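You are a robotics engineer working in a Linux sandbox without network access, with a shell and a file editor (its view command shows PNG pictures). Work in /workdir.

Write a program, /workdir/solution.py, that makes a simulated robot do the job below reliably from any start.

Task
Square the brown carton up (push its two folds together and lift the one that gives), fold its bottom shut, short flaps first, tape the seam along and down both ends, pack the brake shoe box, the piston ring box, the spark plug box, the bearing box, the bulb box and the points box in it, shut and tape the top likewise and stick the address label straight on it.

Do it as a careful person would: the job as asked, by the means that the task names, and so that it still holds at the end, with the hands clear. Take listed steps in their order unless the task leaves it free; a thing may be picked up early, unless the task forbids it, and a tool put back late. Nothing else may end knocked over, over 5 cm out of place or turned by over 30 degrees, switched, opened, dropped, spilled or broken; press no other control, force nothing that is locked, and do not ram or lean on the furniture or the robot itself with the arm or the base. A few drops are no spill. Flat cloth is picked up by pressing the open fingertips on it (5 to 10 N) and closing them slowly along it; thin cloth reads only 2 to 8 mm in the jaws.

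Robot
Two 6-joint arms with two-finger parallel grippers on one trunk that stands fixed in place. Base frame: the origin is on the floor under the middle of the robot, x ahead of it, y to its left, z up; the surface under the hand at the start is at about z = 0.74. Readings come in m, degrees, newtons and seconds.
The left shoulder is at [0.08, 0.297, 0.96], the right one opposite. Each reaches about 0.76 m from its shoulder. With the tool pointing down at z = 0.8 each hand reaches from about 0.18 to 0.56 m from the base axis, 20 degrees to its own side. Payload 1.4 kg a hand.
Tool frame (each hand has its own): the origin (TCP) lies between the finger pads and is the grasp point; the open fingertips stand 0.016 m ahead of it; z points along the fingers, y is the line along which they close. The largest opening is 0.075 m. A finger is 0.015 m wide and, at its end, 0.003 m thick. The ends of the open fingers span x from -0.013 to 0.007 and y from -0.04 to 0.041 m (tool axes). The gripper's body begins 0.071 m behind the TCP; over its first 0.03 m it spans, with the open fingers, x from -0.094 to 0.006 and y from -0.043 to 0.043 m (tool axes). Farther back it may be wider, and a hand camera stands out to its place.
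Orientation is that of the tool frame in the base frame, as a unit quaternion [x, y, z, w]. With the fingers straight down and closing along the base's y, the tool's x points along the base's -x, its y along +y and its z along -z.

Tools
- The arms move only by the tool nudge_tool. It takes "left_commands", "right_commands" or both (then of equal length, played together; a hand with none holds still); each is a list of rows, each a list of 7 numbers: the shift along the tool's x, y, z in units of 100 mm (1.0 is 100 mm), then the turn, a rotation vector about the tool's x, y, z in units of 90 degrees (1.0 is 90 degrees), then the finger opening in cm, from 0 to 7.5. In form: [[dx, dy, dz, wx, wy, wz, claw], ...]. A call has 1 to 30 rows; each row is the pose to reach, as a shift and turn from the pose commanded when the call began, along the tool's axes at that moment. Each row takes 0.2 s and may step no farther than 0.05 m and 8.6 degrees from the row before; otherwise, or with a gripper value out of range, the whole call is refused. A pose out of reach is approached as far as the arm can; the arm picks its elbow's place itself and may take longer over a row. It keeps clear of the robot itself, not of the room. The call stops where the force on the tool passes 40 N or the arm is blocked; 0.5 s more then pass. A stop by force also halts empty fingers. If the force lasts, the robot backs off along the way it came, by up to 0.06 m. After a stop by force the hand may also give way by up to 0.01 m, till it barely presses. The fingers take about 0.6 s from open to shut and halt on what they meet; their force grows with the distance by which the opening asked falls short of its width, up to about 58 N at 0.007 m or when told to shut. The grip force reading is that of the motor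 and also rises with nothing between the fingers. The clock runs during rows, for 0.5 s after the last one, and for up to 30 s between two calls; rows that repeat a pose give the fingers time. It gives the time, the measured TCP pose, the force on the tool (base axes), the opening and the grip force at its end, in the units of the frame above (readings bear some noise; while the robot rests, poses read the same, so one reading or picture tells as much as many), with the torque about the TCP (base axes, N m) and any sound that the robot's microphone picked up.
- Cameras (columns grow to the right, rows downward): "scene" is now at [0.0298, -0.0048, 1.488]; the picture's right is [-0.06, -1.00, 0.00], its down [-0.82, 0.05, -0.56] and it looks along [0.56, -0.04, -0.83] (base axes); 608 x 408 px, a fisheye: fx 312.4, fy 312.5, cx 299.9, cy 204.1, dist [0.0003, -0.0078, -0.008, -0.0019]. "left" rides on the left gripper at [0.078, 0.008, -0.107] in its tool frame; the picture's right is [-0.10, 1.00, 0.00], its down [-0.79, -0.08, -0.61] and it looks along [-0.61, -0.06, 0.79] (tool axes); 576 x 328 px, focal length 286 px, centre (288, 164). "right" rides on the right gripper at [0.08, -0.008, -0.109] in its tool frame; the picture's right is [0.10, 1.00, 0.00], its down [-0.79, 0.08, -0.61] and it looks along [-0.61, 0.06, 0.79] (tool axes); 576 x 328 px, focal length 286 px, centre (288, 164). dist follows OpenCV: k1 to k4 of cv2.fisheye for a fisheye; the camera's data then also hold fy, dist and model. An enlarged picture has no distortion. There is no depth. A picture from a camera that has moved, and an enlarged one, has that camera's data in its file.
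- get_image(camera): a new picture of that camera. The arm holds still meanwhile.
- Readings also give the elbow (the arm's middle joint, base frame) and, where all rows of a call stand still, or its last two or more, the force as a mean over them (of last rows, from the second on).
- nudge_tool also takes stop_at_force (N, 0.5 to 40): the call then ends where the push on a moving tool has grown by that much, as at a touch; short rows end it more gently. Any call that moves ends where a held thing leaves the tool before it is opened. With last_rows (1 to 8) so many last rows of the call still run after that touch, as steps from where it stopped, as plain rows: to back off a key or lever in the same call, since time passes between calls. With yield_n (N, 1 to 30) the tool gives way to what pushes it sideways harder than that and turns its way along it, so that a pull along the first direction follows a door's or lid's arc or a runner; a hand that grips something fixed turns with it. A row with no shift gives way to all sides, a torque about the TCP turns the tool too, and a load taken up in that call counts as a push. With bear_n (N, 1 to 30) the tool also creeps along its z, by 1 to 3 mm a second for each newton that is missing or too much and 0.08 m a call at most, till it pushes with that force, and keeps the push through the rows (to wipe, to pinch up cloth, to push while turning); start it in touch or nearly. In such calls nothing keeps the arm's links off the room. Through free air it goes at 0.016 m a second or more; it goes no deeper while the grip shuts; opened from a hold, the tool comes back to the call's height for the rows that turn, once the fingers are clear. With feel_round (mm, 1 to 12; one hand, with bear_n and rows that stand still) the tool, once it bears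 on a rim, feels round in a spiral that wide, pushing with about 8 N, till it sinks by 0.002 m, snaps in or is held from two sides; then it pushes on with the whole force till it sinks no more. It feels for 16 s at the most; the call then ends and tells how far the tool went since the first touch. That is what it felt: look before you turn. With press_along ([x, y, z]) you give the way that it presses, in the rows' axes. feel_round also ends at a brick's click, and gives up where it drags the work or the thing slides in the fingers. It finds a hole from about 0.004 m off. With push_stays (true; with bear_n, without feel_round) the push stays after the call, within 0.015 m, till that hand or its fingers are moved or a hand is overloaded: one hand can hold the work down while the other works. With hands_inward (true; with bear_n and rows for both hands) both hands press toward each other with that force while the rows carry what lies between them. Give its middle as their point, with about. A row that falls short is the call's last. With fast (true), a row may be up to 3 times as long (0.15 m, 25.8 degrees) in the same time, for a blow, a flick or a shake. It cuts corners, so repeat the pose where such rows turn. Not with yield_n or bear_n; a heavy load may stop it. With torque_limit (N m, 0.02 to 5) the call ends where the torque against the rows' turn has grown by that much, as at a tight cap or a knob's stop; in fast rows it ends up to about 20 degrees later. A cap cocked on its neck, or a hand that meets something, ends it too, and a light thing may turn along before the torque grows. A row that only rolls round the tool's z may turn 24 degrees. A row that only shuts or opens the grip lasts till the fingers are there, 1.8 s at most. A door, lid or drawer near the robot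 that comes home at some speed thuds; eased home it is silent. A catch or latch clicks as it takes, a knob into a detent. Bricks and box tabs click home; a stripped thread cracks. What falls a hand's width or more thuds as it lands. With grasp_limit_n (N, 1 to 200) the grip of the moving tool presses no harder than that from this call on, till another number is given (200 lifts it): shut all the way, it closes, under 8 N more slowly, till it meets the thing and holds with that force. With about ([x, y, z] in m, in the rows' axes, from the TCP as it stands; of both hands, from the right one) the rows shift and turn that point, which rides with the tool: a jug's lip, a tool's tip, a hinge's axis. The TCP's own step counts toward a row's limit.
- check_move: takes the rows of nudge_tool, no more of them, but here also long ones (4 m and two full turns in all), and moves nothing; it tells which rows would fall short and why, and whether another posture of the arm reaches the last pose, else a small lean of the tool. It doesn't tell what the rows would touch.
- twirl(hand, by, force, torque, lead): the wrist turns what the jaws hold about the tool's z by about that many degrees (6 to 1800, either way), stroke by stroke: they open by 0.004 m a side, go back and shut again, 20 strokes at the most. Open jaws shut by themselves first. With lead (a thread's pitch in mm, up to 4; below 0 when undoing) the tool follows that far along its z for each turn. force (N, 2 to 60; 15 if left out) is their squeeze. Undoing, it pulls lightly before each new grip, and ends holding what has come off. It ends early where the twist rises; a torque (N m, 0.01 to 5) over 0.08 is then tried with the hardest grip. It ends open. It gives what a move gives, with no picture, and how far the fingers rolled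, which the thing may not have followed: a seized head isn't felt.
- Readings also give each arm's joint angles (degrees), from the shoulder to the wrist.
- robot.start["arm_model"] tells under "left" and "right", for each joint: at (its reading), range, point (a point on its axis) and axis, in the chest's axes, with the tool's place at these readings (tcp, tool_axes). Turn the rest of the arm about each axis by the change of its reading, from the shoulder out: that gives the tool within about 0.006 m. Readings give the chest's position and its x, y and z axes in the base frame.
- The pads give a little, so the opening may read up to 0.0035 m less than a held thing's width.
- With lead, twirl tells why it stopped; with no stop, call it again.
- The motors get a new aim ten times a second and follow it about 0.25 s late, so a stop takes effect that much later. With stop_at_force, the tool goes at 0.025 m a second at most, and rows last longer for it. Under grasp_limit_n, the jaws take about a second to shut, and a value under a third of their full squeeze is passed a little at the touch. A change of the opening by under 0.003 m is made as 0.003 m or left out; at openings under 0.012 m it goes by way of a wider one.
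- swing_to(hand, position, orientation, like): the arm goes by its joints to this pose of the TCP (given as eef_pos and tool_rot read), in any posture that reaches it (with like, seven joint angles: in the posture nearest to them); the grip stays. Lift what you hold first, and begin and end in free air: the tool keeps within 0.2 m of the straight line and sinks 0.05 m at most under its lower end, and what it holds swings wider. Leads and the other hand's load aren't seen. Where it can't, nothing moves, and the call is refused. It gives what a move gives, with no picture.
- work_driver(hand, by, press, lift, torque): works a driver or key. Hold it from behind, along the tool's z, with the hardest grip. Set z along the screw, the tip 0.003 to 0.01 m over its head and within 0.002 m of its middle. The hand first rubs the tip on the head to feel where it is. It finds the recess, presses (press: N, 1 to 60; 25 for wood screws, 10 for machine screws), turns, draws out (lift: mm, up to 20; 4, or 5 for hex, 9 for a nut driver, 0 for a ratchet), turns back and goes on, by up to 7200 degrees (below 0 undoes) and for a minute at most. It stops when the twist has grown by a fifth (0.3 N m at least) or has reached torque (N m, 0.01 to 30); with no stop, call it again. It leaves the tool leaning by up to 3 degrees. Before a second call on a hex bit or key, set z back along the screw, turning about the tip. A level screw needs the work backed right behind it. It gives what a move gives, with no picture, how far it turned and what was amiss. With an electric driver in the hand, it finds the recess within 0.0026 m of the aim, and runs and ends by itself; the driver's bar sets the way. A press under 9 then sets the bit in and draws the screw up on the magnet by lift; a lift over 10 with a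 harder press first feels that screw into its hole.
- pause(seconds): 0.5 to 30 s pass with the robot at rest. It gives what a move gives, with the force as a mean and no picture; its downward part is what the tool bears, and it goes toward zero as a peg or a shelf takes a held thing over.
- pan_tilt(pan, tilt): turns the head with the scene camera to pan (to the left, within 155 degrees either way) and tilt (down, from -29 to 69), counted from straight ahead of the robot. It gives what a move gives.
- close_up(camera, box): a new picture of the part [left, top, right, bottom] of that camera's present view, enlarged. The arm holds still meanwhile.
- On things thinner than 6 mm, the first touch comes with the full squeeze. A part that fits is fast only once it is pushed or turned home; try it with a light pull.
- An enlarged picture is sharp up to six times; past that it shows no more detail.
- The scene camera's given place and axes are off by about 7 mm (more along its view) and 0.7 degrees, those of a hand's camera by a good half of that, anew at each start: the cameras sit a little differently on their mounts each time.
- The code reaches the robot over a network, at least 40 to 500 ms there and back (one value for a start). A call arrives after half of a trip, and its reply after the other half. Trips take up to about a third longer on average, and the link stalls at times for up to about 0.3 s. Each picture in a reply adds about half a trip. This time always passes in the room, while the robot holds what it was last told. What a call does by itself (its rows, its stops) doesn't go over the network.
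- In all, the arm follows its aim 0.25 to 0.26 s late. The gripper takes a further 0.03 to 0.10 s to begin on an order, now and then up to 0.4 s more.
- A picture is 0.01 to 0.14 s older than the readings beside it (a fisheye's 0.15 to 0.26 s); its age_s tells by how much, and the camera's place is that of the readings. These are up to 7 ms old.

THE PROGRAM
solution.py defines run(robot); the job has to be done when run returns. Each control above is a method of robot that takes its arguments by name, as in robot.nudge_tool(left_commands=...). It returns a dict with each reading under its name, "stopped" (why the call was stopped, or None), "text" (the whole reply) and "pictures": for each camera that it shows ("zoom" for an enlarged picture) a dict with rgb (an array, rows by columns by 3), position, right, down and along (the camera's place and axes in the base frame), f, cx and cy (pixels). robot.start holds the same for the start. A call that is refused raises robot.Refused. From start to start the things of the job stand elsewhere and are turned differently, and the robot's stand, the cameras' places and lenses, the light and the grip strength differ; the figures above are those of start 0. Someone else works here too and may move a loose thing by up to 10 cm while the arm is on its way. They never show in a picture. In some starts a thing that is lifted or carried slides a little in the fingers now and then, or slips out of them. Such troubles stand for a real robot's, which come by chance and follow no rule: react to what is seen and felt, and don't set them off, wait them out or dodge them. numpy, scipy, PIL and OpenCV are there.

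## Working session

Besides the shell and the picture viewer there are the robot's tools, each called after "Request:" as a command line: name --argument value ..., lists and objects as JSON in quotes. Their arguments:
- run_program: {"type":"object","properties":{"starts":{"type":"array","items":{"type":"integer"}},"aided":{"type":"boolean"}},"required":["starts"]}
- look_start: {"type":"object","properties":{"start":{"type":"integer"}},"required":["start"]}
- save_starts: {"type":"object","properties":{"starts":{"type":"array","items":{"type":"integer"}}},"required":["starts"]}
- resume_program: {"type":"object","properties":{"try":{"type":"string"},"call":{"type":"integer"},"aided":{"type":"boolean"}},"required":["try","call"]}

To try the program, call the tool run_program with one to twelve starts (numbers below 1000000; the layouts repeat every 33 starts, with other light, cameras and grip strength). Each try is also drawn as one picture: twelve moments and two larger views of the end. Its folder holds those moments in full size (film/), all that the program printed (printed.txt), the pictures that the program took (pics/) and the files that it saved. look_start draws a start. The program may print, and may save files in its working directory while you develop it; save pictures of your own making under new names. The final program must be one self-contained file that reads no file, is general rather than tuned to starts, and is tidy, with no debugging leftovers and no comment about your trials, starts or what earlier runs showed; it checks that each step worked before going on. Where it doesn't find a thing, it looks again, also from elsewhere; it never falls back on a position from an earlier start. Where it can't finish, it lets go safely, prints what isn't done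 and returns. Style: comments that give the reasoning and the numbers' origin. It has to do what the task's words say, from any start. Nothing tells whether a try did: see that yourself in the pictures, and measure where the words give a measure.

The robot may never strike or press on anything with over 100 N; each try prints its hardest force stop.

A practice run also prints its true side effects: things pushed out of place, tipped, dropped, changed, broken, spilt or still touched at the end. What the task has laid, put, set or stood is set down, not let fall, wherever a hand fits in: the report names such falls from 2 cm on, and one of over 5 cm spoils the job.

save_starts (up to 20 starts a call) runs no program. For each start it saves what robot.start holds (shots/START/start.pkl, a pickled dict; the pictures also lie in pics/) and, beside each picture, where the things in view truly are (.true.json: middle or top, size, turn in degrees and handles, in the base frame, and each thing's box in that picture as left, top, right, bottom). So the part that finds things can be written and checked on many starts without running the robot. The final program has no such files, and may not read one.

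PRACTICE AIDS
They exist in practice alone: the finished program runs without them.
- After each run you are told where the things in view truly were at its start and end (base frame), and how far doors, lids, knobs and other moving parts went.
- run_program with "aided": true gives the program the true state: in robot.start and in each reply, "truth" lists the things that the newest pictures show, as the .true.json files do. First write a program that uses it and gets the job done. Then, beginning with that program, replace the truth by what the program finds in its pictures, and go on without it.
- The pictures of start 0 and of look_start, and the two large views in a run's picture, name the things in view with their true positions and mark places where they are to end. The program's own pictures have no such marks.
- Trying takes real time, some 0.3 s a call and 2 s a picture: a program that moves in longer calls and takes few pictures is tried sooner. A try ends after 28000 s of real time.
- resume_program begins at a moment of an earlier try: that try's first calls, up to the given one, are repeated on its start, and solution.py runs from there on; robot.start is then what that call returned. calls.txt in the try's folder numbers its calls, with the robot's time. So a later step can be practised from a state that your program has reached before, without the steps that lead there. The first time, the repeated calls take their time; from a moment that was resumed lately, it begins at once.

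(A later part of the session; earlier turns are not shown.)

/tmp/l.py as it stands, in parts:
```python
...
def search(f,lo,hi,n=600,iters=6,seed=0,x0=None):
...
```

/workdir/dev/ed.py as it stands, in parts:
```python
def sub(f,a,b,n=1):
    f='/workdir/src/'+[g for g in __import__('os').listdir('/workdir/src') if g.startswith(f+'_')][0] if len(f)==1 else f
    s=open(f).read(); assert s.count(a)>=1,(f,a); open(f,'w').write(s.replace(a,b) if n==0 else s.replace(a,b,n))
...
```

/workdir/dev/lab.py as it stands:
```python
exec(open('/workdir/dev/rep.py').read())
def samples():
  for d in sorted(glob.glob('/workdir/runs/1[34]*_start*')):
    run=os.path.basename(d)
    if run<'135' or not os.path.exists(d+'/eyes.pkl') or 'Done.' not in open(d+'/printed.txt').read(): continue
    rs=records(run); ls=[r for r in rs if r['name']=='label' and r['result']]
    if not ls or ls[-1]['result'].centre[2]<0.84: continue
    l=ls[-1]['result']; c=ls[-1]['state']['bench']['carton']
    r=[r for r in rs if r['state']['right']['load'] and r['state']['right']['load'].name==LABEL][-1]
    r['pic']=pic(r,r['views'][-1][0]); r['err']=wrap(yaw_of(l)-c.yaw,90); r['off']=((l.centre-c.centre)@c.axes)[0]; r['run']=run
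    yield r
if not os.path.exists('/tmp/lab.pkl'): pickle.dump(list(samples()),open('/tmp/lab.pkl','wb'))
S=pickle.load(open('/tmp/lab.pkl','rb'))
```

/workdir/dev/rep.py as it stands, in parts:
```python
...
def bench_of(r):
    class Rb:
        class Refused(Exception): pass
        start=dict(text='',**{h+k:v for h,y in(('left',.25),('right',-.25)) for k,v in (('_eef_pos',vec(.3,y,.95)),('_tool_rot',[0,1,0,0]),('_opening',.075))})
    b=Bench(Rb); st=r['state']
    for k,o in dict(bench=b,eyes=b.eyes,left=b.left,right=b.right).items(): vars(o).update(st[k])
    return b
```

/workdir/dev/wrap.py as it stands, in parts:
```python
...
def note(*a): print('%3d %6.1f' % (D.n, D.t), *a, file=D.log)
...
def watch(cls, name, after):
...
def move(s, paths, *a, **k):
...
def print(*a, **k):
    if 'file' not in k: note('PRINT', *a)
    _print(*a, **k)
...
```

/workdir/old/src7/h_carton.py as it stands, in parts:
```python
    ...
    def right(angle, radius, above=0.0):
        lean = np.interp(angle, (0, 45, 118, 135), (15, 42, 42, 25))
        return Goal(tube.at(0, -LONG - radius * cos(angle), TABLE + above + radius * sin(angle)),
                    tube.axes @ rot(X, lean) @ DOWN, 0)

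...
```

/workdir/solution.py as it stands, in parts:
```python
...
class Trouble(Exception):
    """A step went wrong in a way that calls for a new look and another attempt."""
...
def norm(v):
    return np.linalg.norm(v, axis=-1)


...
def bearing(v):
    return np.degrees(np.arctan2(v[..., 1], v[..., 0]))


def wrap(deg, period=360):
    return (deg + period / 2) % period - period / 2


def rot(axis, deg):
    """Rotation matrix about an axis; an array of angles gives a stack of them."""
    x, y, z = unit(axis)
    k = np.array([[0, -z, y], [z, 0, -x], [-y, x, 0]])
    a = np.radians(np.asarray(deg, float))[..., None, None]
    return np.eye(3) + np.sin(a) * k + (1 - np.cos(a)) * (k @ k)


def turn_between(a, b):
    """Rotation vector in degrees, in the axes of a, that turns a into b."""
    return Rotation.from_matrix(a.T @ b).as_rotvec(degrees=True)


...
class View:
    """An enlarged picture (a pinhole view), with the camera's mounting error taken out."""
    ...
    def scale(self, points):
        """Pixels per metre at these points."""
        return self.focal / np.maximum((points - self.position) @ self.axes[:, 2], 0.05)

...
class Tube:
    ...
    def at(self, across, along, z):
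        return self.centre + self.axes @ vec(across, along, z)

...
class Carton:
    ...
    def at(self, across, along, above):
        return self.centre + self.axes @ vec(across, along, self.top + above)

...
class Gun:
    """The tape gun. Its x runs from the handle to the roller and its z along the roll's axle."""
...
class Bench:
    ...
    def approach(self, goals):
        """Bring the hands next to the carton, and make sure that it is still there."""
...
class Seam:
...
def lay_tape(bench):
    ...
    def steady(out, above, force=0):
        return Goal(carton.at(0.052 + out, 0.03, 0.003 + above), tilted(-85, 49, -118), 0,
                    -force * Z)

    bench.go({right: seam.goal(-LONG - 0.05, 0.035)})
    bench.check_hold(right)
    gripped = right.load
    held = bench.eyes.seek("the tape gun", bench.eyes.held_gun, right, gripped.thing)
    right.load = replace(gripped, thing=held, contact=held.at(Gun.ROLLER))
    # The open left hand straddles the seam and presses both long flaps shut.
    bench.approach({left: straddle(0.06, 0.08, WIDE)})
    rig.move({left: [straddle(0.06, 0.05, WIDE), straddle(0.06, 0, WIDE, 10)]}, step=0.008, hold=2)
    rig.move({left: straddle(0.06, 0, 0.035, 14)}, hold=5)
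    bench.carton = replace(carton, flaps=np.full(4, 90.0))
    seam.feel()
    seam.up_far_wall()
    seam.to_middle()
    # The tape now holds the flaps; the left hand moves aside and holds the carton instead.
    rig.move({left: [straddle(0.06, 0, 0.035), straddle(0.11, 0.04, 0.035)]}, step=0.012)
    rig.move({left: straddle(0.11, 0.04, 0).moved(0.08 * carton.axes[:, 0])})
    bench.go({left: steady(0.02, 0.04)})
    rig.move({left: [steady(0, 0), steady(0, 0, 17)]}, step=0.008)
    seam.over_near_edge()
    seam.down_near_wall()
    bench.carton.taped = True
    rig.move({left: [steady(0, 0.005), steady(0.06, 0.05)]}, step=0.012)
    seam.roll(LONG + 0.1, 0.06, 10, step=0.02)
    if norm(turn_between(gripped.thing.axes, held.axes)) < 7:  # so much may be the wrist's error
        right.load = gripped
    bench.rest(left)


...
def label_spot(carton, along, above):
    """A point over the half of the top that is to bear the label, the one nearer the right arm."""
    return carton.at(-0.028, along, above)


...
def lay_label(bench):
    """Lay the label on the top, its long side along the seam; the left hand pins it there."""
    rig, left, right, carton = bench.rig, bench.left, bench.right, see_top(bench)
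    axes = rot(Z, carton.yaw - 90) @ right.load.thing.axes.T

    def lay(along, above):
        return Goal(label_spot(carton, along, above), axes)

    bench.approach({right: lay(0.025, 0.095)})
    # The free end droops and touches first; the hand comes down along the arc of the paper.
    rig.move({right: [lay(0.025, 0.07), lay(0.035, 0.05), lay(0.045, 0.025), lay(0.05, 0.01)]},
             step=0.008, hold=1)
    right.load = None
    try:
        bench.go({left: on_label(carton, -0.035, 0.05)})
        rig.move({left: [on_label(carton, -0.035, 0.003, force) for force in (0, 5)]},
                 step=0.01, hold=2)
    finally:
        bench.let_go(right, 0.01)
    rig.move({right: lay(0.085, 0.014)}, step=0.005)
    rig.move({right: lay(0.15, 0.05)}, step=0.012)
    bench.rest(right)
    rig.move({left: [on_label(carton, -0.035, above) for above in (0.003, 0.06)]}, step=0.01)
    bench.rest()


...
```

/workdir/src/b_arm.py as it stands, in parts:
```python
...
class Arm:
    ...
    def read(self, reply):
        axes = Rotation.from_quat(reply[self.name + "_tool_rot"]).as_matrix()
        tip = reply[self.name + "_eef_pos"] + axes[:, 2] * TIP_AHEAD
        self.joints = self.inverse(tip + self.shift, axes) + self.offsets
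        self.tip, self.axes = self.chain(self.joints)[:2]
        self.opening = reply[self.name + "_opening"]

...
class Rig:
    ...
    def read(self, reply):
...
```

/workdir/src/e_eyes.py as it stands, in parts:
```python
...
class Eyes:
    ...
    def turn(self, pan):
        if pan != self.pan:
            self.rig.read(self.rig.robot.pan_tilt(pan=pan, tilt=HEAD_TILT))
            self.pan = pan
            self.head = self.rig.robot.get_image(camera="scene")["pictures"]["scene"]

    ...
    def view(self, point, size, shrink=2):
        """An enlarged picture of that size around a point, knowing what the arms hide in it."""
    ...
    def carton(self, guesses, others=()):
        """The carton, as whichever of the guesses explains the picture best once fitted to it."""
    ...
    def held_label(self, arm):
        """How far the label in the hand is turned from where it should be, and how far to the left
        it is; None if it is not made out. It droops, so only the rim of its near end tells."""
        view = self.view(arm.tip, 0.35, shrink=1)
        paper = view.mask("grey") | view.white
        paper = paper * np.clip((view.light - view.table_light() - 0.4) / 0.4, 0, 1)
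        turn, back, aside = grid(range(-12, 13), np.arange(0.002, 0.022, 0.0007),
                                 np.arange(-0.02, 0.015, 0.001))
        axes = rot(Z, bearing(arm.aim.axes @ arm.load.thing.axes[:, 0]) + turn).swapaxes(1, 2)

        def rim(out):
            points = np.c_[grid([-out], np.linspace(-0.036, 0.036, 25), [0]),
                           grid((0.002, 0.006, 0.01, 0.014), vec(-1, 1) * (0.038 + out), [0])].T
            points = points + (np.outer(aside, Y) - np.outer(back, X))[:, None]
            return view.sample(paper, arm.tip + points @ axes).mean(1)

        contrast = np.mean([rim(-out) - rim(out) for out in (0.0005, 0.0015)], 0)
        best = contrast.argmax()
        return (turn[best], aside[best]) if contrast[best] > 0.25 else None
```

```bash
cd /workdir/dev; python - <<'E'
import glob,re
out=[]
for f in sorted(glob.glob('/workdir/runs/1[34]*_start*/log.txt')):
    if f.split('/')[-2]<'135': continue
    L=open(f,errors='ignore').read().splitlines()
    for i,l in enumerate(L):
        m=re.search(r'held gun True \[(.*)\]',l)
        if m:
            v=[float(x) for x in m.group(1).split()]
            nxt=next(x for x in L[i:] if '=====' in x or 'PRINT' in x)
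            out.append((v,f.split('/')[-2],nxt[11:70]))
print(len(out),sum('PRINT' in o[2] for o in out))
for o in out:
    if 'PRINT' in o[2] or max(map(abs,o[0]))>25: print(*o)
E
sed -n 89,92p wrap.py | cut -c1-250;  sed -n '/    def correct/,/    def [a-z_]*(/p' ../src/b_arm.py
```

```text
164 17
[3.0, 2.0, -0.0] 135_start101 PRINT stopped in row 5 (right hand): the held thing left th
[46.0, 12.0, 5.0] 135_start103  ===== 13 sticking on the label real 1777
[-7.0, 8.0, 0.0] 135_start111 PRINT the tape does not cover the seam; trying again
[-8.0, 9.0, 0.0] 135_start111 PRINT the tape does not cover the seam; trying again
[-9.0, 8.0, 0.0] 135_start111 PRINT the tape does not cover the seam; trying again
[-7.0, 6.0, -0.0] 135_start111 PRINT the tape does not cover the seam; trying again
[-9.0, 9.0, 0.0] 135_start111 PRINT Stopped: the tape does not cover the seam. Not done: 
[-6.0, 6.0, 0.0] 135_start119 PRINT stopped in row 23 (right hand): the held thing left t
[12.0, 22.0, 0.0] 135_start128 PRINT the tape has not been laid in one piece; trying again
[-1.0, 12.0, -0.0] 137_start134 PRINT the tape has not been laid in one piece; trying again
[2.0, 3.0, -0.0] 137_start142 PRINT a pose was out of reach; trying again
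[1.0, 5.0, 0.0] 139_start142 PRINT a pose was out of reach; trying again
[10.0, -5.0, 0.0] 143_start161 PRINT the tape has not been laid in one piece; trying again
[11.0, -2.0, 0.0] 143_start161 PRINT the tape has not been laid in one piece; trying again
[1.0, 33.0, -0.0] 143_start161 ===== 7 laying the carton down real 1142
[2.0, 29.0, -0.0] 143_start161  ===== 13 sticking on the label real 1915
[36.0, 17.0, 3.0] 143_start165 ===== 7 laying the carton down real 862
[-5.0, -6.0, 0.0] 144_start172 PRINT the tape has not been laid in one piece; trying again
[-5.0, -5.0, 0.0] 144_start172 PRINT the tape has not been laid in one piece; trying again
[95.0, 21.0, 23.0] 145_start177  PRINT a pose was out of reach; trying again
[35.0, 3.0, 3.0] 145_start180 PRINT the carton has moved; trying again
        true = o + c.axes @ vec(-v[0] * 1.5, 0.05 * cos(lean) - 0.1415 * sin(lean), -0.05 * sin(lean) - 0.1415 * cos(lean))
        e = '%s %.0f %.0f' % (((w.at(Gun.ROLLER) - true) @ c.axes * 1e3).round(), lean, np.degrees(v[0] / 0.095))
    note('held gun', bool(r), ((w.at(Gun.ROLLER) - world(arm, h).at(Gun.ROLLER)) @ c.axes * 1e3).round(), e)
    overlay(D.views[-1][2], [w.band()], 'held')
    def correct(self, along=np.eye(3), gain=0.7):
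        """Trim away the present position error along those directions in which nothing touches."""
        error = self.contact(self.aim) - self.contact()
        for direction in along:
            self.trim = self.trim + gain * direction * np.clip(error @ direction, -0.012, 0.012)
        self.trim = np.clip(self.trim, -0.02, 0.02)
        return max(abs(error @ direction) for direction in along)


class Rig:
    """Both arms: straight moves in contact, and planned moves through free air."""

    def __init__(self, robot):
```

```bash
cd /workdir; sed -n '/^class Gun/,/^def \|^class [A-FH-Z]/p' src/d_things.py | head -60; sed -n '/    def held_gun/,/    def clutter/p' src/e_eyes.py; grep -ah "held gun" runs/13[5-9]*/log.txt runs/14*/log.txt | sed 's/.*\[//; s/\]//' | awk '{print $2+0}' | sort -n | head -16 | tr '\n' ' '; grep -a "held gun\|PRINT\|heard" runs/143_start161/log.txt | head -24 | cut -c1-60 | tr '\n' ';' | sed 's/  */ /g'; grep -a "held gun" runs/144_start172/log.txt
```

```text
class Gun:
    """The tape gun. Its x runs from the handle to the roller and its z along the roll's axle."""

    origin: np.ndarray
    axes: np.ndarray
    HEIGHT = TABLE + 0.029  # of the origin while it lies on its side
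    WEIGHT, CENTRE = 4.3, vec(0.04, 0, 0)  # from the joint torques while it is held
    ROLL, ROLL_RADIUS = vec(0.036, 0.01, 0), 0.055
    ROLLER, ROLLER_RADIUS = vec(0.1415, -0.05, 0), 0.012
    HANDLE = 0.025  # its width
    GRIP = vec(-0.05, -0.016, 0)  # on the handle, as near the roll as the fingers can go
    SPHERES = vec(*[(x, -0.016, 0, 0.016) for x in np.linspace(-0.14, -0.04, 6)],
                  *[(*(vec(0.036, 0.01, 0) + 0.029 * heading(a)), 0.028)
                    for a in range(0, 360, 45)],
                  *[(0.1415, -0.05, z, 0.012) for z in (-0.016, 0, 0.016)],
                  *[(0.11, -0.025, z, 0.017) for z in (-0.011, 0.011)])

    @property
    def centre(self):
        return self.at(self.CENTRE)

    def at(self, point):
        return self.origin + self.axes @ point

    def blocks(self):
        return [Block(self.at(centre), self.axes, vec(*half)) for centre, half in (
            ((-0.0875, -0.016, 0), (0.066, 0.0125, 0.012)), (self.ROLL, (0.05, 0.05, 0.027)),
            ((0.12, -0.035, 0), (0.033, 0.028, 0.027)))]

    def parts(self):
        """What shows red or orange: the handle and the roll."""
        rim = self.ROLL + self.ROLL_RADIUS * rot(Z, np.arange(0, 360, 15))[:, :, 0]
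        roll = np.vstack([rim + 0.025 * Z, rim - 0.025 * Z])
        return [self.blocks()[0].corners(), self.origin + roll @ self.axes.T]

    def band(self):
        """The tape, 0.048 wide, on its way from the roll round the roller."""
        rim = self.ROLLER + self.ROLLER_RADIUS * rot(Z, np.arange(0, 360, 45))[:, :, 0]
        edge = np.vstack([rim, self.ROLL + self.ROLL_RADIUS * X])
        return self.origin + np.vstack([edge + 0.024 * Z, edge - 0.024 * Z]) @ self.axes.T

    def points(self):
        return placed(self.SPHERES, self.origin, self.axes)


def lying(point, yaw, half):
    def held_gun(self, arm, held):
        """The gun in the hand, in tool axes. It may have swivelled between the pads, and the
        wrist's error shifts it along the seam; its height is known best, and is left as it is.
        What counts is the roller, so only the tape that runs to it is fitted."""
        def posed(p):
            axes = held.axes @ rot(Y, p[1])
            return Gun(held.at(Gun.GRIP + p[0] * Y) - axes @ Gun.GRIP, axes)

        def band(p):
            return [arm.tip + posed(p).band() @ arm.axes.T]

        view = self.view(arm.contact(), 0.24)
        weights = 2.0 * view.mask("orange") - 1
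        p = max(grid([0], range(-24, 25, 3)).T, key=lambda p: (weights * view.draw(band(p))).sum())
        for radius in (0.07, 0.045):
            near = view.cover(np.r_[arm.tip + arm.axes @ posed(p).at(Gun.ROLLER), 0][None], radius)
            p, score = view.fit(weights * near, band, p, (0.005, 2), 2e-3)
        return posed(p) if score > 0.6 * view.draw(band(p))[near].sum() else None

    def clutter(self, known):
-11 -10 -10 -9 -8 -7 -6 -6 -6 -6 -5 -5 -5 -5 -5 -5 378 728.4 held gun True [10. -5. 0.] ;403 772.4 ! heard: rip;421 798.1 ! heard: rip;426 807.2 ! heard: snap;426 807.2 PRINT the tape has not been laid in one piece; tr;452 861.1 held gun True [11. -2. 0.] ;473 900.0 ! heard: rip;496 935.0 ! heard: snap;496 935.0 PRINT the tape has not been laid in one piece; tr;524 991.2 held gun False [0. 0. 0.] ;527 993.4 held gun True [ 1. 33. -0.] ;550 1033.4 ! heard: rip;552 1035.9 ! heard: rip;554 1038.2 ! heard: rip;564 1052.6 ! heard: rip;566 1055.9 ! heard: rip;567 1057.6 ! heard: rip;568 1059.2 ! heard: rip;569 1061.0 ! heard: rip;574 1076.3 ! heard: rip;575 1078.7 ! heard: rip;576 1081.2 ! heard: rip;577 1083.7 ! heard: rip;581 1089.4 ! heard: rip;322  522.0 held gun True [-5. -6.  0.] 
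399  655.3 held gun True [-5. -5.  0.] 
478  791.1 held gun True [-10.  -5.   0.] 
859 1415.2 held gun True [-5. -5.  0.] 
```

```bash
cd /workdir/dev; cat > e_.py <<'E'
exec(open('/workdir/dev/ed.py').read())
sub('e','''        """How far the label in the hand is turned from where it should be, and how far to the left
        it is; None if it is not made out. It droops, so only the rim of its near end tells."""
''','''        """By how many degrees the label in the hand is askew; zero if it is not made out. It
        droops, so only the rim of its near end is looked for, about the fingertips."""
''')
sub('e','''        best = contrast.argmax()
        return (turn[best], aside[best]) if contrast[best] > 0.25 else None
''','''        return turn[contrast.argmax()] if contrast.max() > 0.25 else 0.0
''')
sub('j','''    bench.approach({right: lay(0.025, 0.095)})
''','''    bench.approach({right: lay(0.025, 0.095)})
    # The wrist's error puts the label up to 7 degrees askew. Of what is seen in the air, 0.7 is
    # left when it lies; jaws that are swung aside bend it obliquely, which adds a little.
    swing = wrap(bearing(axes[:, 2]) - carton.yaw + 90)
    axes = rot(Z, 0.045 * (swing + 30) - 0.7 * bench.eyes.held_label(right)) @ axes
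    rig.move({right: lay(0.025, 0.095)}, hold=1)
''')
sub('j','carton.at(-0.028, along, above)','carton.at(-0.025, along, above)')
sub('i','''    right.load = replace(gripped, thing=held, contact=held.at(Gun.ROLLER))
''','''    right.load = replace(gripped, thing=held, contact=held.at(Gun.ROLLER))
    swivel = norm(turn_between(gripped.thing.axes, held.axes))
    if swivel > 18:  # at the seam's near end, the hand would come up against the left arm
        raise Trouble("the tape gun has swivelled in the fingers")
''')
sub('i','''    if norm(turn_between(gripped.thing.axes, held.axes)) < 7:''','''    if swivel < 7:''')
E
python e_.py; cat >> wrap.py <<'E'
watch(Eyes, 'held_label', lambda s, r, arm: note('ASKEW', r))
E
awk 'length>100' ../src/*.py; tail -30 wrap.py | cut -c1-140 | head -40; python mk.py 99; python -c "
import ast;ast.parse(open('/workdir/solution.py').read())"; cat > s_.py <<'E'
exec(open('lab.py').read())
for r in S[:3]:
    b=bench_of(r); e=r['state']['eyes']; view=View(r['pic'],e['mount'],e['cast'],1); b.eyes.view=lambda *a,**k:view; print(b.eyes.held_label(b.right), 608/view.scale(b.right.tip))
E
python s_.py; sed -n '/    def view/,/    def balance/p' ../src/e_eyes.py
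```

```text
    Bench.attempt=lambda s,a,*x,**k:_att(s,a,*x,tries=TRIES)
def staged(k, what, step):
    def g(b):
        if k < FIRST: return
        pickle.dump((D.n, snapshot(b)), open('ck%02d.pkl' % k, 'ab'))
        if k >= LAST: raise SystemExit
        note('=====', k, what, 'real %.0f' % (time.time() - T0))
        if k == 1: note('mount', b.eyes.mount * [1e3, 1e3, 1e3, 1, 1, 1], [(a.offsets, a.shift * 1e3) for a in b.arms], b.eyes.edge, b.eyes.
        return globals().get(step.__name__, step)(b)
    return what, g
T0 = time.time(); STEPS = tuple(staged(k, *s) for k, s in enumerate(STEPS))
_init = Bench.__init__
def init(s, robot):
    _init(s, robot); D.bench = s
    if STATES:
        global FIRST, LAST
        FIRST, LAST, STATE = STATES[min(STATES, key=lambda t: abs(t - robot.start['t']))]; D.t = robot.start['t']
        D.n, st = pickle.loads(zlib.decompress(base64.b64decode(STATE)))
        for k, o in parts_of(s).items(): vars(o).update(thaw(st[k]))
        s.eyes.pan = None; s.eyes.turn(0)
Bench.__init__ = init
_run = run
def run(robot):
    try: _run(Proxy(robot))
    except SystemExit: pass
    finally:
        with suppress(Exception):
            for n, t in sorted(D.truth.items()): note('TRUE', n, *[t.get(k) for k in ('centre', 'yaw', 'tilt', 'now') if k in t])
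        note('END real %.0f' % (time.time() - T0)); _print('calls', D.n, 't', D.t, 'real %.0f' % (time.time() - T0))
watch(Eyes, 'held_label', lambda s, r, arm: note('ASKEW', r))
0.0 0.5264084156991452
1.0 0.5521368238390906
0.0 0.5465948501584851
    def view(self, point, size, shrink=2):
        """An enlarged picture of that size around a point, knowing what the arms hide in it."""
        head = self.head
        ray = point - head["position"]
        aside = vec(ray @ head["right"], ray @ head["down"])
        angle = np.arctan2(norm(aside), ray @ head["along"])  # a fisheye's radius grows with it
        radius = min(size / 2 * head["f"] / norm(ray), 200)
        limits = head["rgb"].shape[1::-1]
        pixel = np.clip(vec(head["cx"], head["cy"]) + head["f"] * angle * unit(aside),
                        radius, vec(*limits) - radius)
        box = np.r_[pixel - radius, pixel + radius].astype(int).tolist()
        reply = self.rig.read(self.rig.robot.close_up(camera="scene", box=box))
        view = View(reply["pictures"]["zoom"], self.mount, self.cast, shrink)
        for arm in self.rig.arms:
            body = view.cover(arm.spheres(arm.joints, arm.opening), 0.025)
            view.hidden |= body & ~view.mask("card", "wood", *BRIGHT_COLOURS)
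        return view

    def balance(self):
```

```bash
cd /workdir/dev; sed -i 's/view = self.view(arm.tip, 0.35, shrink=1)/view = self.view(arm.tip, 0.5, shrink=1)/' ../src/e_eyes.py; sed -n '/^def watch/,/^def /p' wrap.py | cut -c1-200; python mk.py 99
```

```text
def watch(cls, name, after):
    f = getattr(cls, name)
    def g(s, *a, **k):
        D.views = []; r = f(s, *a, **k)
        try:
            after(s, r, *a)
            pickle.dump(dict(n=D.n, name=name, args=freeze(a), result=freeze(r) if name != 'fingertip' else None, views=[v[:2] for v in D.views], state=snapshot(D.bench), truth=dict(D.truth)), D.rec);
        except Exception: note(traceback.format_exc())
        return r
    setattr(cls, name, g)
_view = Eyes.view
def view(s, *a, **k):
```

Request:
run_program --starts '[177,178,181,189,190,191,192,193,194,195,198,199]'

```text
start 177: the program ran to its end; ended at 1672 s after 1033 calls; force stops 0; side effects: none; picture: runs/146_start177/film.png
truly, at the start (base frame, m): brake shoe box middle [0.701, 0.342, 0.758], turned -92.0 degrees; brown carton inside top [0.457, 0.102, 0.818], turned -110.0 degrees; piston ring box middle [0.329, 0.297, 0.749], turned 8.0 degrees; spark plug box middle [0.437, 0.347, 0.753], turned -145.0 degrees; bearing box middle [0.548, 0.272, 0.751], turned -22.0 degrees; bulb box middle [0.441, 0.262, 0.759], turned -177.0 degrees; points box middle [0.664, 0.02, 0.752], turned -126.0 degrees; address label middle [0.586, -0.444, 0.815], turned -97.0 degrees; brown carton back bottom flap middle [0.365, -0.024, 0.751], turned to 0.0 degrees (shut 90.0, open 0.0); brown carton left bottom flap middle [0.432, 0.148, 0.748], turned to 0.0 degrees (shut 90.0, open 0.0); brown carton front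 bottom flap middle [0.416, 0.117, 0.742], turned to 0.0 degrees (shut 90.0, open 0.0); brown carton back wall middle [0.448, -0.055, 0.751], turned to 178.0 degrees (shut 90.0, open 0.0); brown carton left wall middle [0.511, 0.119, 0.748], turned to 2.0 degrees (shut 90.0, open 0.0); brown carton back top flap middle [0.532, -0.085, 0.751], turned to 0.0 degrees (shut 90.0, open 0.0); brown carton left top flap middle [0.591, 0.09, 0.748], turned to 0.0 degrees (shut 90.0, open 0.0); brown carton front top flap middle [0.583, 0.056, 0.742], turned to 0.0 degrees (shut 90.0, open 0.0)
truly, at the end (base frame, m): brown carton middle [0.38, 0.086, 0.792], turned 37.0 degrees; piston ring box middle [0.447, 0.004, 0.814], turned 128.0 degrees; address label middle [0.437, 0.012, 0.845], turned -53.0 degrees; red tape gun middle [0.499, -0.273, 0.769], turned 6.0 degrees; label feeder middle [0.612, -0.448, 0.777], turned -97.0 degrees; brown carton back top flap middle [0.455, -0.002, 0.843], turned to 90.2 degrees (shut 90.0, open 0.0); brown carton left top flap middle [0.369, -0.016, 0.839], turned to 90.2 degrees (shut 90.0, open 0.0); brown carton back wall middle [0.478, -0.032, 0.792], turned to 92.5 degrees (shut 90.0, open 0.0)
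truly, parts that move: brown carton back bottom flap turns from 90 (shut) to 0 (open) degrees: 0 at the start, -1.6 to 90.3 on the way, 90 at the end; brown carton left bottom flap turns from 90 (shut) to 0 (open) degrees: 0 at the start, 0 to 155.6 on the way, 89.7 at the end; brown carton front bottom flap turns from 90 (shut) to 0 (open) degrees: 0 at the start, -0.5 to 90.4 on the way, 90 at the end; brown carton back wall turns from 90 (shut) to 0 (open) degrees: 178 at the start, 45 to 178 on the way, 92.5 at the end; brown carton left wall turns from 90 (shut) to 0 (open) degrees: 2 at the start, 2 to 135 on the way, 87.5 at the end; brown carton back top flap turns from 90 (shut) to 0 (open) degrees: 0 at the start, 0 to 90.3 on the way, 90.2 at the end; brown carton left top flap turns from 90 (shut) to 0 (open) degrees: 0 at the start, 0 to 152.3 on the way, 90.2 at the end; brown carton front top flap turns from 90 (shut) to 0 (open) degrees: 0 at the start, -0.4 to 90.3 on the way, 90.2 at the end
stopped in row 7 (left hand): the held thing left the tool; the commanded pose is now the measured one; trying again
Done.
calls 1033 t 1671.5 real 1896

start 178: the program ran to its end; ended at 1940 s after 923 calls; force stops 0; side effects: spark plug box was let fall 2 cm into its place; points box was let fall 2 cm into its place; picture: runs/146_start178/film.png
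truly, at the start (base frame, m): brown carton middle [0.376, -0.017, 0.742], turned -75.0 degrees; brake shoe box middle [0.443, 0.394, 0.758], turned -107.0 degrees; brown carton inside top [0.333, -0.028, 0.818], turned -75.0 degrees; piston ring box middle [0.561, 0.238, 0.749], turned -1.0 degrees; spark plug box middle [0.691, 0.299, 0.753], turned 95.0 degrees; bearing box middle [0.317, 0.161, 0.751], turned 114.0 degrees; bulb box middle [0.452, 0.258, 0.759], turned 130.0 degrees; points box middle [0.543, 0.127, 0.752], turned 26.0 degrees; address label middle [0.526, -0.499, 0.815], turned -74.0 degrees; brown carton front bottom flap middle [0.29, -0.04, 0.742], turned to 0.0 degrees (shut 90.0, open 0.0); brown carton left bottom flap middle [0.285, -0.005, 0.748], turned to 0.0 degrees (shut 90.0, open 0.0); brown carton back bottom flap middle [0.33, -0.185, 0.751], turned to 0.0 degrees (shut 90.0, open 0.0); brown carton left wall middle [0.367, 0.017, 0.748], turned to 2.0 degrees (shut 90.0, open 0.0); brown carton left top flap middle [0.449, 0.04, 0.748], turned to 0.0 degrees (shut 90.0, open 0.0); brown carton back wall middle [0.415, -0.161, 0.751], turned to 178.0 degrees (shut 90.0, open 0.0); brown carton front top flap middle [0.462, 0.007, 0.742], turned to 0.0 degrees (shut 90.0, open 0.0)
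truly, at the end (base frame, m): brown carton middle [0.51, 0.022, 0.792], turned -99.0 degrees; piston ring box middle [0.405, 0.034, 0.814], turned -97.0 degrees; address label middle [0.451, 0.028, 0.845], turned -7.0 degrees; red tape gun middle [0.469, -0.348, 0.769], turned 1.0 degrees; brown carton right top flap middle [0.42, -0.042, 0.839], turned to 90.0 degrees (shut 90.0, open 0.0); label feeder middle [0.551, -0.492, 0.777], turned -74.0 degrees; brown carton right wall middle [0.416, -0.08, 0.792], turned to 87.4 degrees (shut 90.0, open 0.0); brown carton left top flap middle [0.446, 0.103, 0.838], turned to 91.0 degrees (shut 90.0, open 0.0); steel plate middle [0.543, 0.59, 0.753], turned -60.0 degrees; plate rest middle [0.468, 0.59, 0.746], turned -90.0 degrees; steel plate middle [0.393, 0.59, 0.753], turned -80.0 degrees; brown carton front top flap middle [0.472, 0.028, 0.843], turned to 90.3 degrees (shut 90.0, open 0.0)
truly, parts that move: brown carton front bottom flap turns from 90 (shut) to 0 (open) degrees: 0 at the start, -1 to 90.4 on the way, 90 at the end; brown carton left bottom flap turns from 90 (shut) to 0 (open) degrees: 0 at the start, 0 to 153.9 on the way, 89.7 at the end; brown carton back bottom flap turns from 90 (shut) to 0 (open) degrees: 0 at the start, -3 to 90.4 on the way, 90 at the end; brown carton left wall turns from 90 (shut) to 0 (open) degrees: 2 at the start, 2 to 135 on the way, 87.4 at the end; brown carton left top flap turns from 90 (shut) to 0 (open) degrees: 0 at the start, 0 to 152.5 on the way, 91 at the end; brown carton back wall turns from 90 (shut) to 0 (open) degrees: 178 at the start, 45 to 178 on the way, 92.6 at the end; brown carton front top flap turns from 90 (shut) to 0 (open) degrees: 0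 at the start, -0.4 to 90.3 on the way, 90.3 at the end; brown carton back top flap turns from 90 (shut) to 0 (open) degrees: 0 at the start, 0 to 90.4 on the way, 90.2 at the end
Done.
calls 923 t 1939.0 real 2065

start 181: the program ran to its end; ended at 1595 s after 971 calls; force stops 0; side effects: none; picture: runs/146_start181/film.png
truly, at the start (base frame, m): brown carton middle [0.478, 0.055, 0.742], turned -90.0 degrees; brake shoe box middle [0.702, 0.267, 0.758], turned -40.0 degrees; brown carton inside top [0.433, 0.055, 0.818], turned -90.0 degrees; piston ring box middle [0.66, 0.136, 0.749], turned -119.0 degrees; spark plug box middle [0.548, 0.355, 0.753], turned -97.0 degrees; bearing box middle [0.644, 0.369, 0.751], turned 108.0 degrees; bulb box middle [0.497, 0.206, 0.759], turned -33.0 degrees; points box middle [0.497, 0.454, 0.752], turned -10.0 degrees; address label middle [0.593, -0.425, 0.815], turned -90.0 degrees; brown carton back bottom flap middle [0.389, -0.095, 0.751], turned to 0.0 degrees (shut 90.0, open 0.0); brown carton left bottom flap middle [0.393, 0.09, 0.748], turned to 0.0 degrees (shut 90.0, open 0.0); brown carton back wall middle [0.478, -0.095, 0.751], turned to 178.0 degrees (shut 90.0, open 0.0); brown carton front bottom flap middle [0.389, 0.055, 0.742], turned to 0.0 degrees (shut 90.0, open 0.0); brown carton left wall middle [0.478, 0.09, 0.748], turned to 2.0 degrees (shut 90.0, open 0.0); brown carton back top flap middle [0.567, -0.095, 0.751], turned to 0.0 degrees (shut 90.0, open 0.0); brown carton left top flap middle [0.563, 0.09, 0.748], turned to 0.0 degrees (shut 90.0, open 0.0)
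truly, at the end (base frame, m): brown carton middle [0.389, 0.092, 0.792], turned 32.0 degrees; piston ring box middle [0.45, 0.007, 0.814], turned -55.0 degrees; address label middle [0.445, 0.006, 0.846], turned -60.0 degrees; red tape gun middle [0.515, -0.294, 0.769], turned 10.0 degrees; label feeder middle [0.619, -0.425, 0.777], turned -90.0 degrees; brown carton back top flap middle [0.455, -0.003, 0.843], turned to 90.2 degrees (shut 90.0, open 0.0); brown carton left top flap middle [0.369, -0.009, 0.839], turned to 90.3 degrees (shut 90.0, open 0.0); brown carton back wall middle [0.475, -0.036, 0.792], turned to 92.6 degrees (shut 90.0, open 0.0)
truly, parts that move: brown carton back bottom flap turns from 90 (shut) to 0 (open) degrees: 0 at the start, -1.7 to 90.4 on the way, 90 at the end; brown carton left bottom flap turns from 90 (shut) to 0 (open) degrees: 0 at the start, 0 to 153.4 on the way, 89.7 at the end; brown carton back wall turns from 90 (shut) to 0 (open) degrees: 178 at the start, 45 to 178 on the way, 92.6 at the end; brown carton front bottom flap turns from 90 (shut) to 0 (open) degrees: 0 at the start, -2.2 to 90.3 on the way, 90 at the end; brown carton left wall turns from 90 (shut) to 0 (open) degrees: 2 at the start, 2 to 135 on the way, 87.4 at the end; brown carton back top flap turns from 90 (shut) to 0 (open) degrees: 0 at the start, -0.2 to 90.3 on the way, 90.2 at the end; brown carton left top flap turns from 90 (shut) to 0 (open) degrees: 0 at the start, 0 to 152.4 on the way, 90.3 at the end; brown carton front top flap turns from 90 (shut) to 0 (open) degrees: 0 at the start, -0.4 to 90.3 on the way, 90.2 at the end
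Done.
calls 971 t 1594.7 real 1827

start 189: the program ran to its end; ended at 1716 s after 961 calls; force stops 0; side effects: none; picture: runs/146_start189/film.png
truly, at the start (base frame, m): brake shoe box middle [0.493, 0.427, 0.758], turned -103.0 degrees; brown carton inside top [0.4, 0.112, 0.818], turned -121.0 degrees; piston ring box middle [0.37, 0.323, 0.749], turned -113.0 degrees; spark plug box middle [0.508, 0.254, 0.753], turned 160.0 degrees; bearing box middle [0.35, 0.511, 0.751], turned -159.0 degrees; bulb box middle [0.628, 0.448, 0.759], turned -116.0 degrees; points box middle [0.262, 0.398, 0.752], turned -108.0 degrees; address label middle [0.501, -0.401, 0.815], turned -82.0 degrees; brown carton back bottom flap middle [0.285, 0.006, 0.751], turned to 0.0 degrees (shut 90.0, open 0.0); brown carton right bottom flap middle [0.27, -0.026, 0.744], turned to -0.0 degrees (shut 90.0, open 0.0); brown carton back wall middle [0.361, -0.04, 0.751], turned to 178.0 degrees (shut 90.0, open 0.0); brown carton left bottom flap middle [0.383, 0.163, 0.748], turned to 0.0 degrees (shut 90.0, open 0.0); brown carton back top flap middle [0.437, -0.085, 0.751], turned to 0.0 degrees (shut 90.0, open 0.0); brown carton front bottom flap middle [0.362, 0.135, 0.742], turned to 0.0 degrees (shut 90.0, open 0.0); brown carton left wall middle [0.456, 0.119, 0.748], turned to 2.0 degrees (shut 90.0, open 0.0); brown carton front top flap middle [0.514, 0.043, 0.742], turned to 0.0 degrees (shut 90.0, open 0.0)
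truly, at the end (base frame, m): brown carton middle [0.505, 0.0, 0.792], turned -113.0 degrees; piston ring box middle [0.404, 0.036, 0.814], turned 160.0 degrees; address label middle [0.451, 0.018, 0.845], turned -24.0 degrees; red tape gun middle [0.398, -0.252, 0.769], turned -6.0 degrees; label feeder middle [0.526, -0.397, 0.777], turned -82.0 degrees; brown carton right top flap middle [0.403, -0.04, 0.839], turned to 90.0 degrees (shut 90.0, open 0.0); brown carton right wall middle [0.39, -0.076, 0.792], turned to 87.5 degrees (shut 90.0, open 0.0); brown carton front top flap middle [0.47, 0.015, 0.843], turned to 90.3 degrees (shut 90.0, open 0.0)
truly, parts that move: brown carton back bottom flap turns from 90 (shut) to 0 (open) degrees: 0 at the start, -3.6 to 90.3 on the way, 90 at the end; brown carton right bottom flap turns from 90 (shut) to 0 (open) degrees: -0 at the start, -0 to 150 on the way, 89.7 at the end; brown carton back wall turns from 90 (shut) to 0 (open) degrees: 178 at the start, 45 to 178 on the way, 92.5 at the end; brown carton left bottom flap turns from 90 (shut) to 0 (open) degrees: 0 at the start, 0 to 156.6 on the way, 89.7 at the end; brown carton back top flap turns from 90 (shut) to 0 (open) degrees: 0 at the start, -0.3 to 90.4 on the way, 90.2 at the end; brown carton front bottom flap turns from 90 (shut) to 0 (open) degrees: 0 at the start, -0.6 to 90.4 on the way, 90 at the end; brown carton left wall turns from 90 (shut) to 0 (open) degrees: 2 at the start, 2 to 135 on the way, 87.5 at the end; brown carton front top flap turns from 90 (shut) to 0 (open) degrees: 0 at the start, 0 to 90.3 on the way, 90.3 at the end
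stopped in row 7 (left hand): the held thing left the tool; the commanded pose is now the measured one; trying again
Done.
calls 961 t 1716.0 real 1899

start 190: the program ran to its end; ended at 1728 s after 1026 calls; force stops 0; side effects: none; picture: runs/146_start190/film.png
truly, at the start (base frame, m): brown carton middle [0.478, 0.105, 0.742], turned -90.0 degrees; brake shoe box middle [0.562, 0.405, 0.758], turned 121.0 degrees; brown carton inside top [0.433, 0.105, 0.818], turned -90.0 degrees; piston ring box middle [0.713, 0.295, 0.749], turned 42.0 degrees; spark plug box middle [0.576, 0.254, 0.753], turned 1.0 degrees; bearing box middle [0.347, 0.371, 0.751], turned -120.0 degrees; bulb box middle [0.397, 0.492, 0.759], turned 119.0 degrees; points box middle [0.429, 0.378, 0.752], turned -21.0 degrees; address label middle [0.593, -0.375, 0.815], turned -90.0 degrees; brown carton back bottom flap middle [0.389, -0.045, 0.751], turned to 0.0 degrees (shut 90.0, open 0.0); brown carton front bottom flap middle [0.389, 0.105, 0.742], turned to 0.0 degrees (shut 90.0, open 0.0); brown carton left bottom flap middle [0.393, 0.14, 0.748], turned to 0.0 degrees (shut 90.0, open 0.0); brown carton back wall middle [0.478, -0.045, 0.751], turned to 178.0 degrees (shut 90.0, open 0.0); brown carton left wall middle [0.478, 0.14, 0.748], turned to 2.0 degrees (shut 90.0, open 0.0); brown carton back top flap middle [0.567, -0.045, 0.751], turned to 0.0 degrees (shut 90.0, open 0.0); brown carton left top flap middle [0.563, 0.14, 0.748], turned to 0.0 degrees (shut 90.0, open 0.0)
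truly, at the end (base frame, m): brown carton middle [0.385, 0.093, 0.792], turned 34.0 degrees; piston ring box middle [0.443, 0.008, 0.814], turned -146.0 degrees; address label middle [0.437, 0.007, 0.845], turned -57.0 degrees; red tape gun middle [0.514, -0.247, 0.769], turned 4.0 degrees; label feeder middle [0.619, -0.375, 0.777], turned -90.0 degrees; brown carton back top flap middle [0.449, -0.003, 0.843], turned to 90.2 degrees (shut 90.0, open 0.0); brown carton left top flap middle [0.367, -0.012, 0.839], turned to 90.2 degrees (shut 90.0, open 0.0); brown carton back wall middle [0.471, -0.035, 0.792], turned to 89.8 degrees (shut 90.0, open 0.0)
truly, parts that move: brown carton back bottom flap turns from 90 (shut) to 0 (open) degrees: 0 at the start, -1.6 to 90.4 on the way, 90 at the end; brown carton front bottom flap turns from 90 (shut) to 0 (open) degrees: 0 at the start, -0.7 to 90.4 on the way, 90 at the end; brown carton left bottom flap turns from 90 (shut) to 0 (open) degrees: 0 at the start, 0 to 154 on the way, 89.7 at the end; brown carton back wall turns from 90 (shut) to 0 (open) degrees: 178 at the start, 45 to 178 on the way, 89.8 at the end; brown carton left wall turns from 90 (shut) to 0 (open) degrees: 2 at the start, 2 to 135 on the way, 90.2 at the end; brown carton back top flap turns from 90 (shut) to 0 (open) degrees: 0 at the start, 0 to 90.3 on the way, 90.2 at the end; brown carton left top flap turns from 90 (shut) to 0 (open) degrees: 0 at the start, 0 to 152.4 on the way, 90.2 at the end; brown carton front top flap turns from 90 (shut) to 0 (open) degrees: 0 at the start, -0.8 to 90.3 on the way, 90.2 at the end
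the tape has not been laid in one piece; trying again
a long flap has not given way; trying again
Done.
calls 1026 t 1727.5 real 2009

start 191: the program ran to its end; ended at 1649 s after 963 calls; force stops 0; side effects: none; picture: runs/146_start191/film.png
truly, at the start (base frame, m): brown carton middle [0.326, -0.061, 0.742], turned -70.0 degrees; brake shoe box middle [0.575, 0.228, 0.758], turned -112.0 degrees; brown carton inside top [0.284, -0.077, 0.818], turned -70.0 degrees; piston ring box middle [0.552, 0.07, 0.749], turned -5.0 degrees; spark plug box middle [0.412, 0.287, 0.753], turned -148.0 degrees; bearing box middle [0.417, 0.124, 0.751], turned -110.0 degrees; bulb box middle [0.295, 0.275, 0.759], turned -110.0 degrees; points box middle [0.314, 0.139, 0.752], turned 90.0 degrees; address label middle [0.471, -0.534, 0.815], turned -98.0 degrees; brown carton back wall middle [0.378, -0.202, 0.751], turned to 178.0 degrees (shut 90.0, open 0.0); brown carton front bottom flap middle [0.243, -0.092, 0.742], turned to 0.0 degrees (shut 90.0, open 0.0); brown carton back bottom flap middle [0.294, -0.233, 0.751], turned to 0.0 degrees (shut 90.0, open 0.0); brown carton left bottom flap middle [0.234, -0.058, 0.748], turned to 0.0 degrees (shut 90.0, open 0.0); brown carton left wall middle [0.314, -0.028, 0.748], turned to 2.0 degrees (shut 90.0, open 0.0); brown carton front top flap middle [0.41, -0.031, 0.742], turned to 0.0 degrees (shut 90.0, open 0.0); brown carton back top flap middle [0.461, -0.172, 0.751], turned to 0.0 degrees (shut 90.0, open 0.0)
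truly, at the end (base frame, m): brown carton middle [0.391, 0.091, 0.792], turned 34.0 degrees; piston ring box middle [0.453, 0.007, 0.814], turned 36.0 degrees; address label middle [0.453, 0.004, 0.845], turned -55.0 degrees; red tape gun middle [0.395, -0.368, 0.769], turned 13.0 degrees; steel plate middle [0.493, 0.54, 0.753], turned -60.0 degrees; plate rest middle [0.418, 0.54, 0.746], turned -90.0 degrees; brown carton back top flap middle [0.461, -0.001, 0.843], turned to 90.3 degrees (shut 90.0, open 0.0); steel plate middle [0.343, 0.54, 0.753], turned -80.0 degrees; brown carton left top flap middle [0.374, -0.011, 0.839], turned to 90.7 degrees (shut 90.0, open 0.0); label feeder middle [0.497, -0.538, 0.777], turned -98.0 degrees; carton leaflet middle [0.745, -0.152, 0.873], turned -85.0 degrees; brown carton back wall middle [0.482, -0.033, 0.792], turned to 92.6 degrees (shut 90.0, open 0.0)
truly, parts that move: brown carton back wall turns from 90 (shut) to 0 (open) degrees: 178 at the start, 45 to 178 on the way, 92.6 at the end; brown carton front bottom flap turns from 90 (shut) to 0 (open) degrees: 0 at the start, -0.6 to 90.5 on the way, 90 at the end; brown carton back bottom flap turns from 90 (shut) to 0 (open) degrees: 0 at the start, -1.8 to 90.3 on the way, 90 at the end; brown carton left bottom flap turns from 90 (shut) to 0 (open) degrees: 0 at the start, 0 to 160.7 on the way, 89.7 at the end; brown carton left wall turns from 90 (shut) to 0 (open) degrees: 2 at the start, 2 to 135 on the way, 87.4 at the end; brown carton front top flap turns from 90 (shut) to 0 (open) degrees: 0 at the start, -0.6 to 90.3 on the way, 90.2 at the end; brown carton back top flap turns from 90 (shut) to 0 (open) degrees: 0 at the start, 0 to 90.4 on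 the way, 90.3 at the end; brown carton left top flap turns from 90 (shut) to 0 (open) degrees: 0 at the start, 0 to 152.4 on the way, 90.7 at the end
Done.
calls 963 t 1649.2 real 1846

start 192: the program ran to its end; ended at 1657 s after 919 calls; force stops 0; side effects: none; picture: runs/146_start192/film.png
truly, at the start (base frame, m): brown carton middle [0.429, 0.047, 0.742], turned -84.0 degrees; brake shoe box middle [0.586, 0.507, 0.758], turned 12.0 degrees; brown carton inside top [0.385, 0.043, 0.818], turned -84.0 degrees; piston ring box middle [0.654, 0.37, 0.749], turned 35.0 degrees; spark plug box middle [0.456, 0.236, 0.753], turned 29.0 degrees; bearing box middle [0.591, 0.226, 0.751], turned 157.0 degrees; bulb box middle [0.436, 0.357, 0.759], turned 164.0 degrees; points box middle [0.547, 0.344, 0.752], turned 100.0 degrees; address label middle [0.691, -0.433, 0.815], turned -97.0 degrees; brown carton front bottom flap middle [0.341, 0.038, 0.742], turned to 0.0 degrees (shut 90.0, open 0.0); brown carton back bottom flap middle [0.357, -0.111, 0.751], turned to 0.0 degrees (shut 90.0, open 0.0); brown carton left bottom flap middle [0.341, 0.073, 0.748], turned to 0.0 degrees (shut 90.0, open 0.0); brown carton back wall middle [0.445, -0.102, 0.751], turned to 178.0 degrees (shut 90.0, open 0.0); brown carton left wall middle [0.426, 0.082, 0.748], turned to 2.0 degrees (shut 90.0, open 0.0); brown carton front top flap middle [0.518, 0.057, 0.742], turned to 0.0 degrees (shut 90.0, open 0.0); brown carton left top flap middle [0.51, 0.091, 0.748], turned to 0.0 degrees (shut 90.0, open 0.0)
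truly, at the end (base frame, m): brown carton middle [0.388, 0.091, 0.792], turned 33.0 degrees; piston ring box middle [0.451, 0.003, 0.814], turned 123.0 degrees; address label middle [0.441, 0.012, 0.845], turned -56.0 degrees; red tape gun middle [0.483, -0.291, 0.769], turned -3.0 degrees; brown carton back top flap middle [0.456, -0.002, 0.843], turned to 90.2 degrees (shut 90.0, open 0.0); brown carton left top flap middle [0.37, -0.01, 0.839], turned to 90.6 degrees (shut 90.0, open 0.0); brown carton back wall middle [0.477, -0.033, 0.792], turned to 92.6 degrees (shut 90.0, open 0.0); label feeder middle [0.716, -0.437, 0.777], turned -97.0 degrees
truly, parts that move: brown carton front bottom flap turns from 90 (shut) to 0 (open) degrees: 0 at the start, -4.6 to 90.3 on the way, 90 at the end; brown carton back bottom flap turns from 90 (shut) to 0 (open) degrees: 0 at the start, -3.6 to 90.4 on the way, 90 at the end; brown carton left bottom flap turns from 90 (shut) to 0 (open) degrees: 0 at the start, 0 to 150.5 on the way, 89.7 at the end; brown carton back wall turns from 90 (shut) to 0 (open) degrees: 178 at the start, 45 to 178 on the way, 92.6 at the end; brown carton left wall turns from 90 (shut) to 0 (open) degrees: 2 at the start, 2 to 135 on the way, 87.4 at the end; brown carton front top flap turns from 90 (shut) to 0 (open) degrees: 0 at the start, -0.5 to 90.3 on the way, 90.2 at the end; brown carton left top flap turns from 90 (shut) to 0 (open) degrees: 0 at the start, 0 to 152.4 on the way, 90.6 at the end; brown carton back top flap turns from 90 (shut) to 0 (open) degrees: 0 at the start, 0 to 90.3 on the way, 90.2 at the end
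Done.
calls 919 t 1656.2 real 1817

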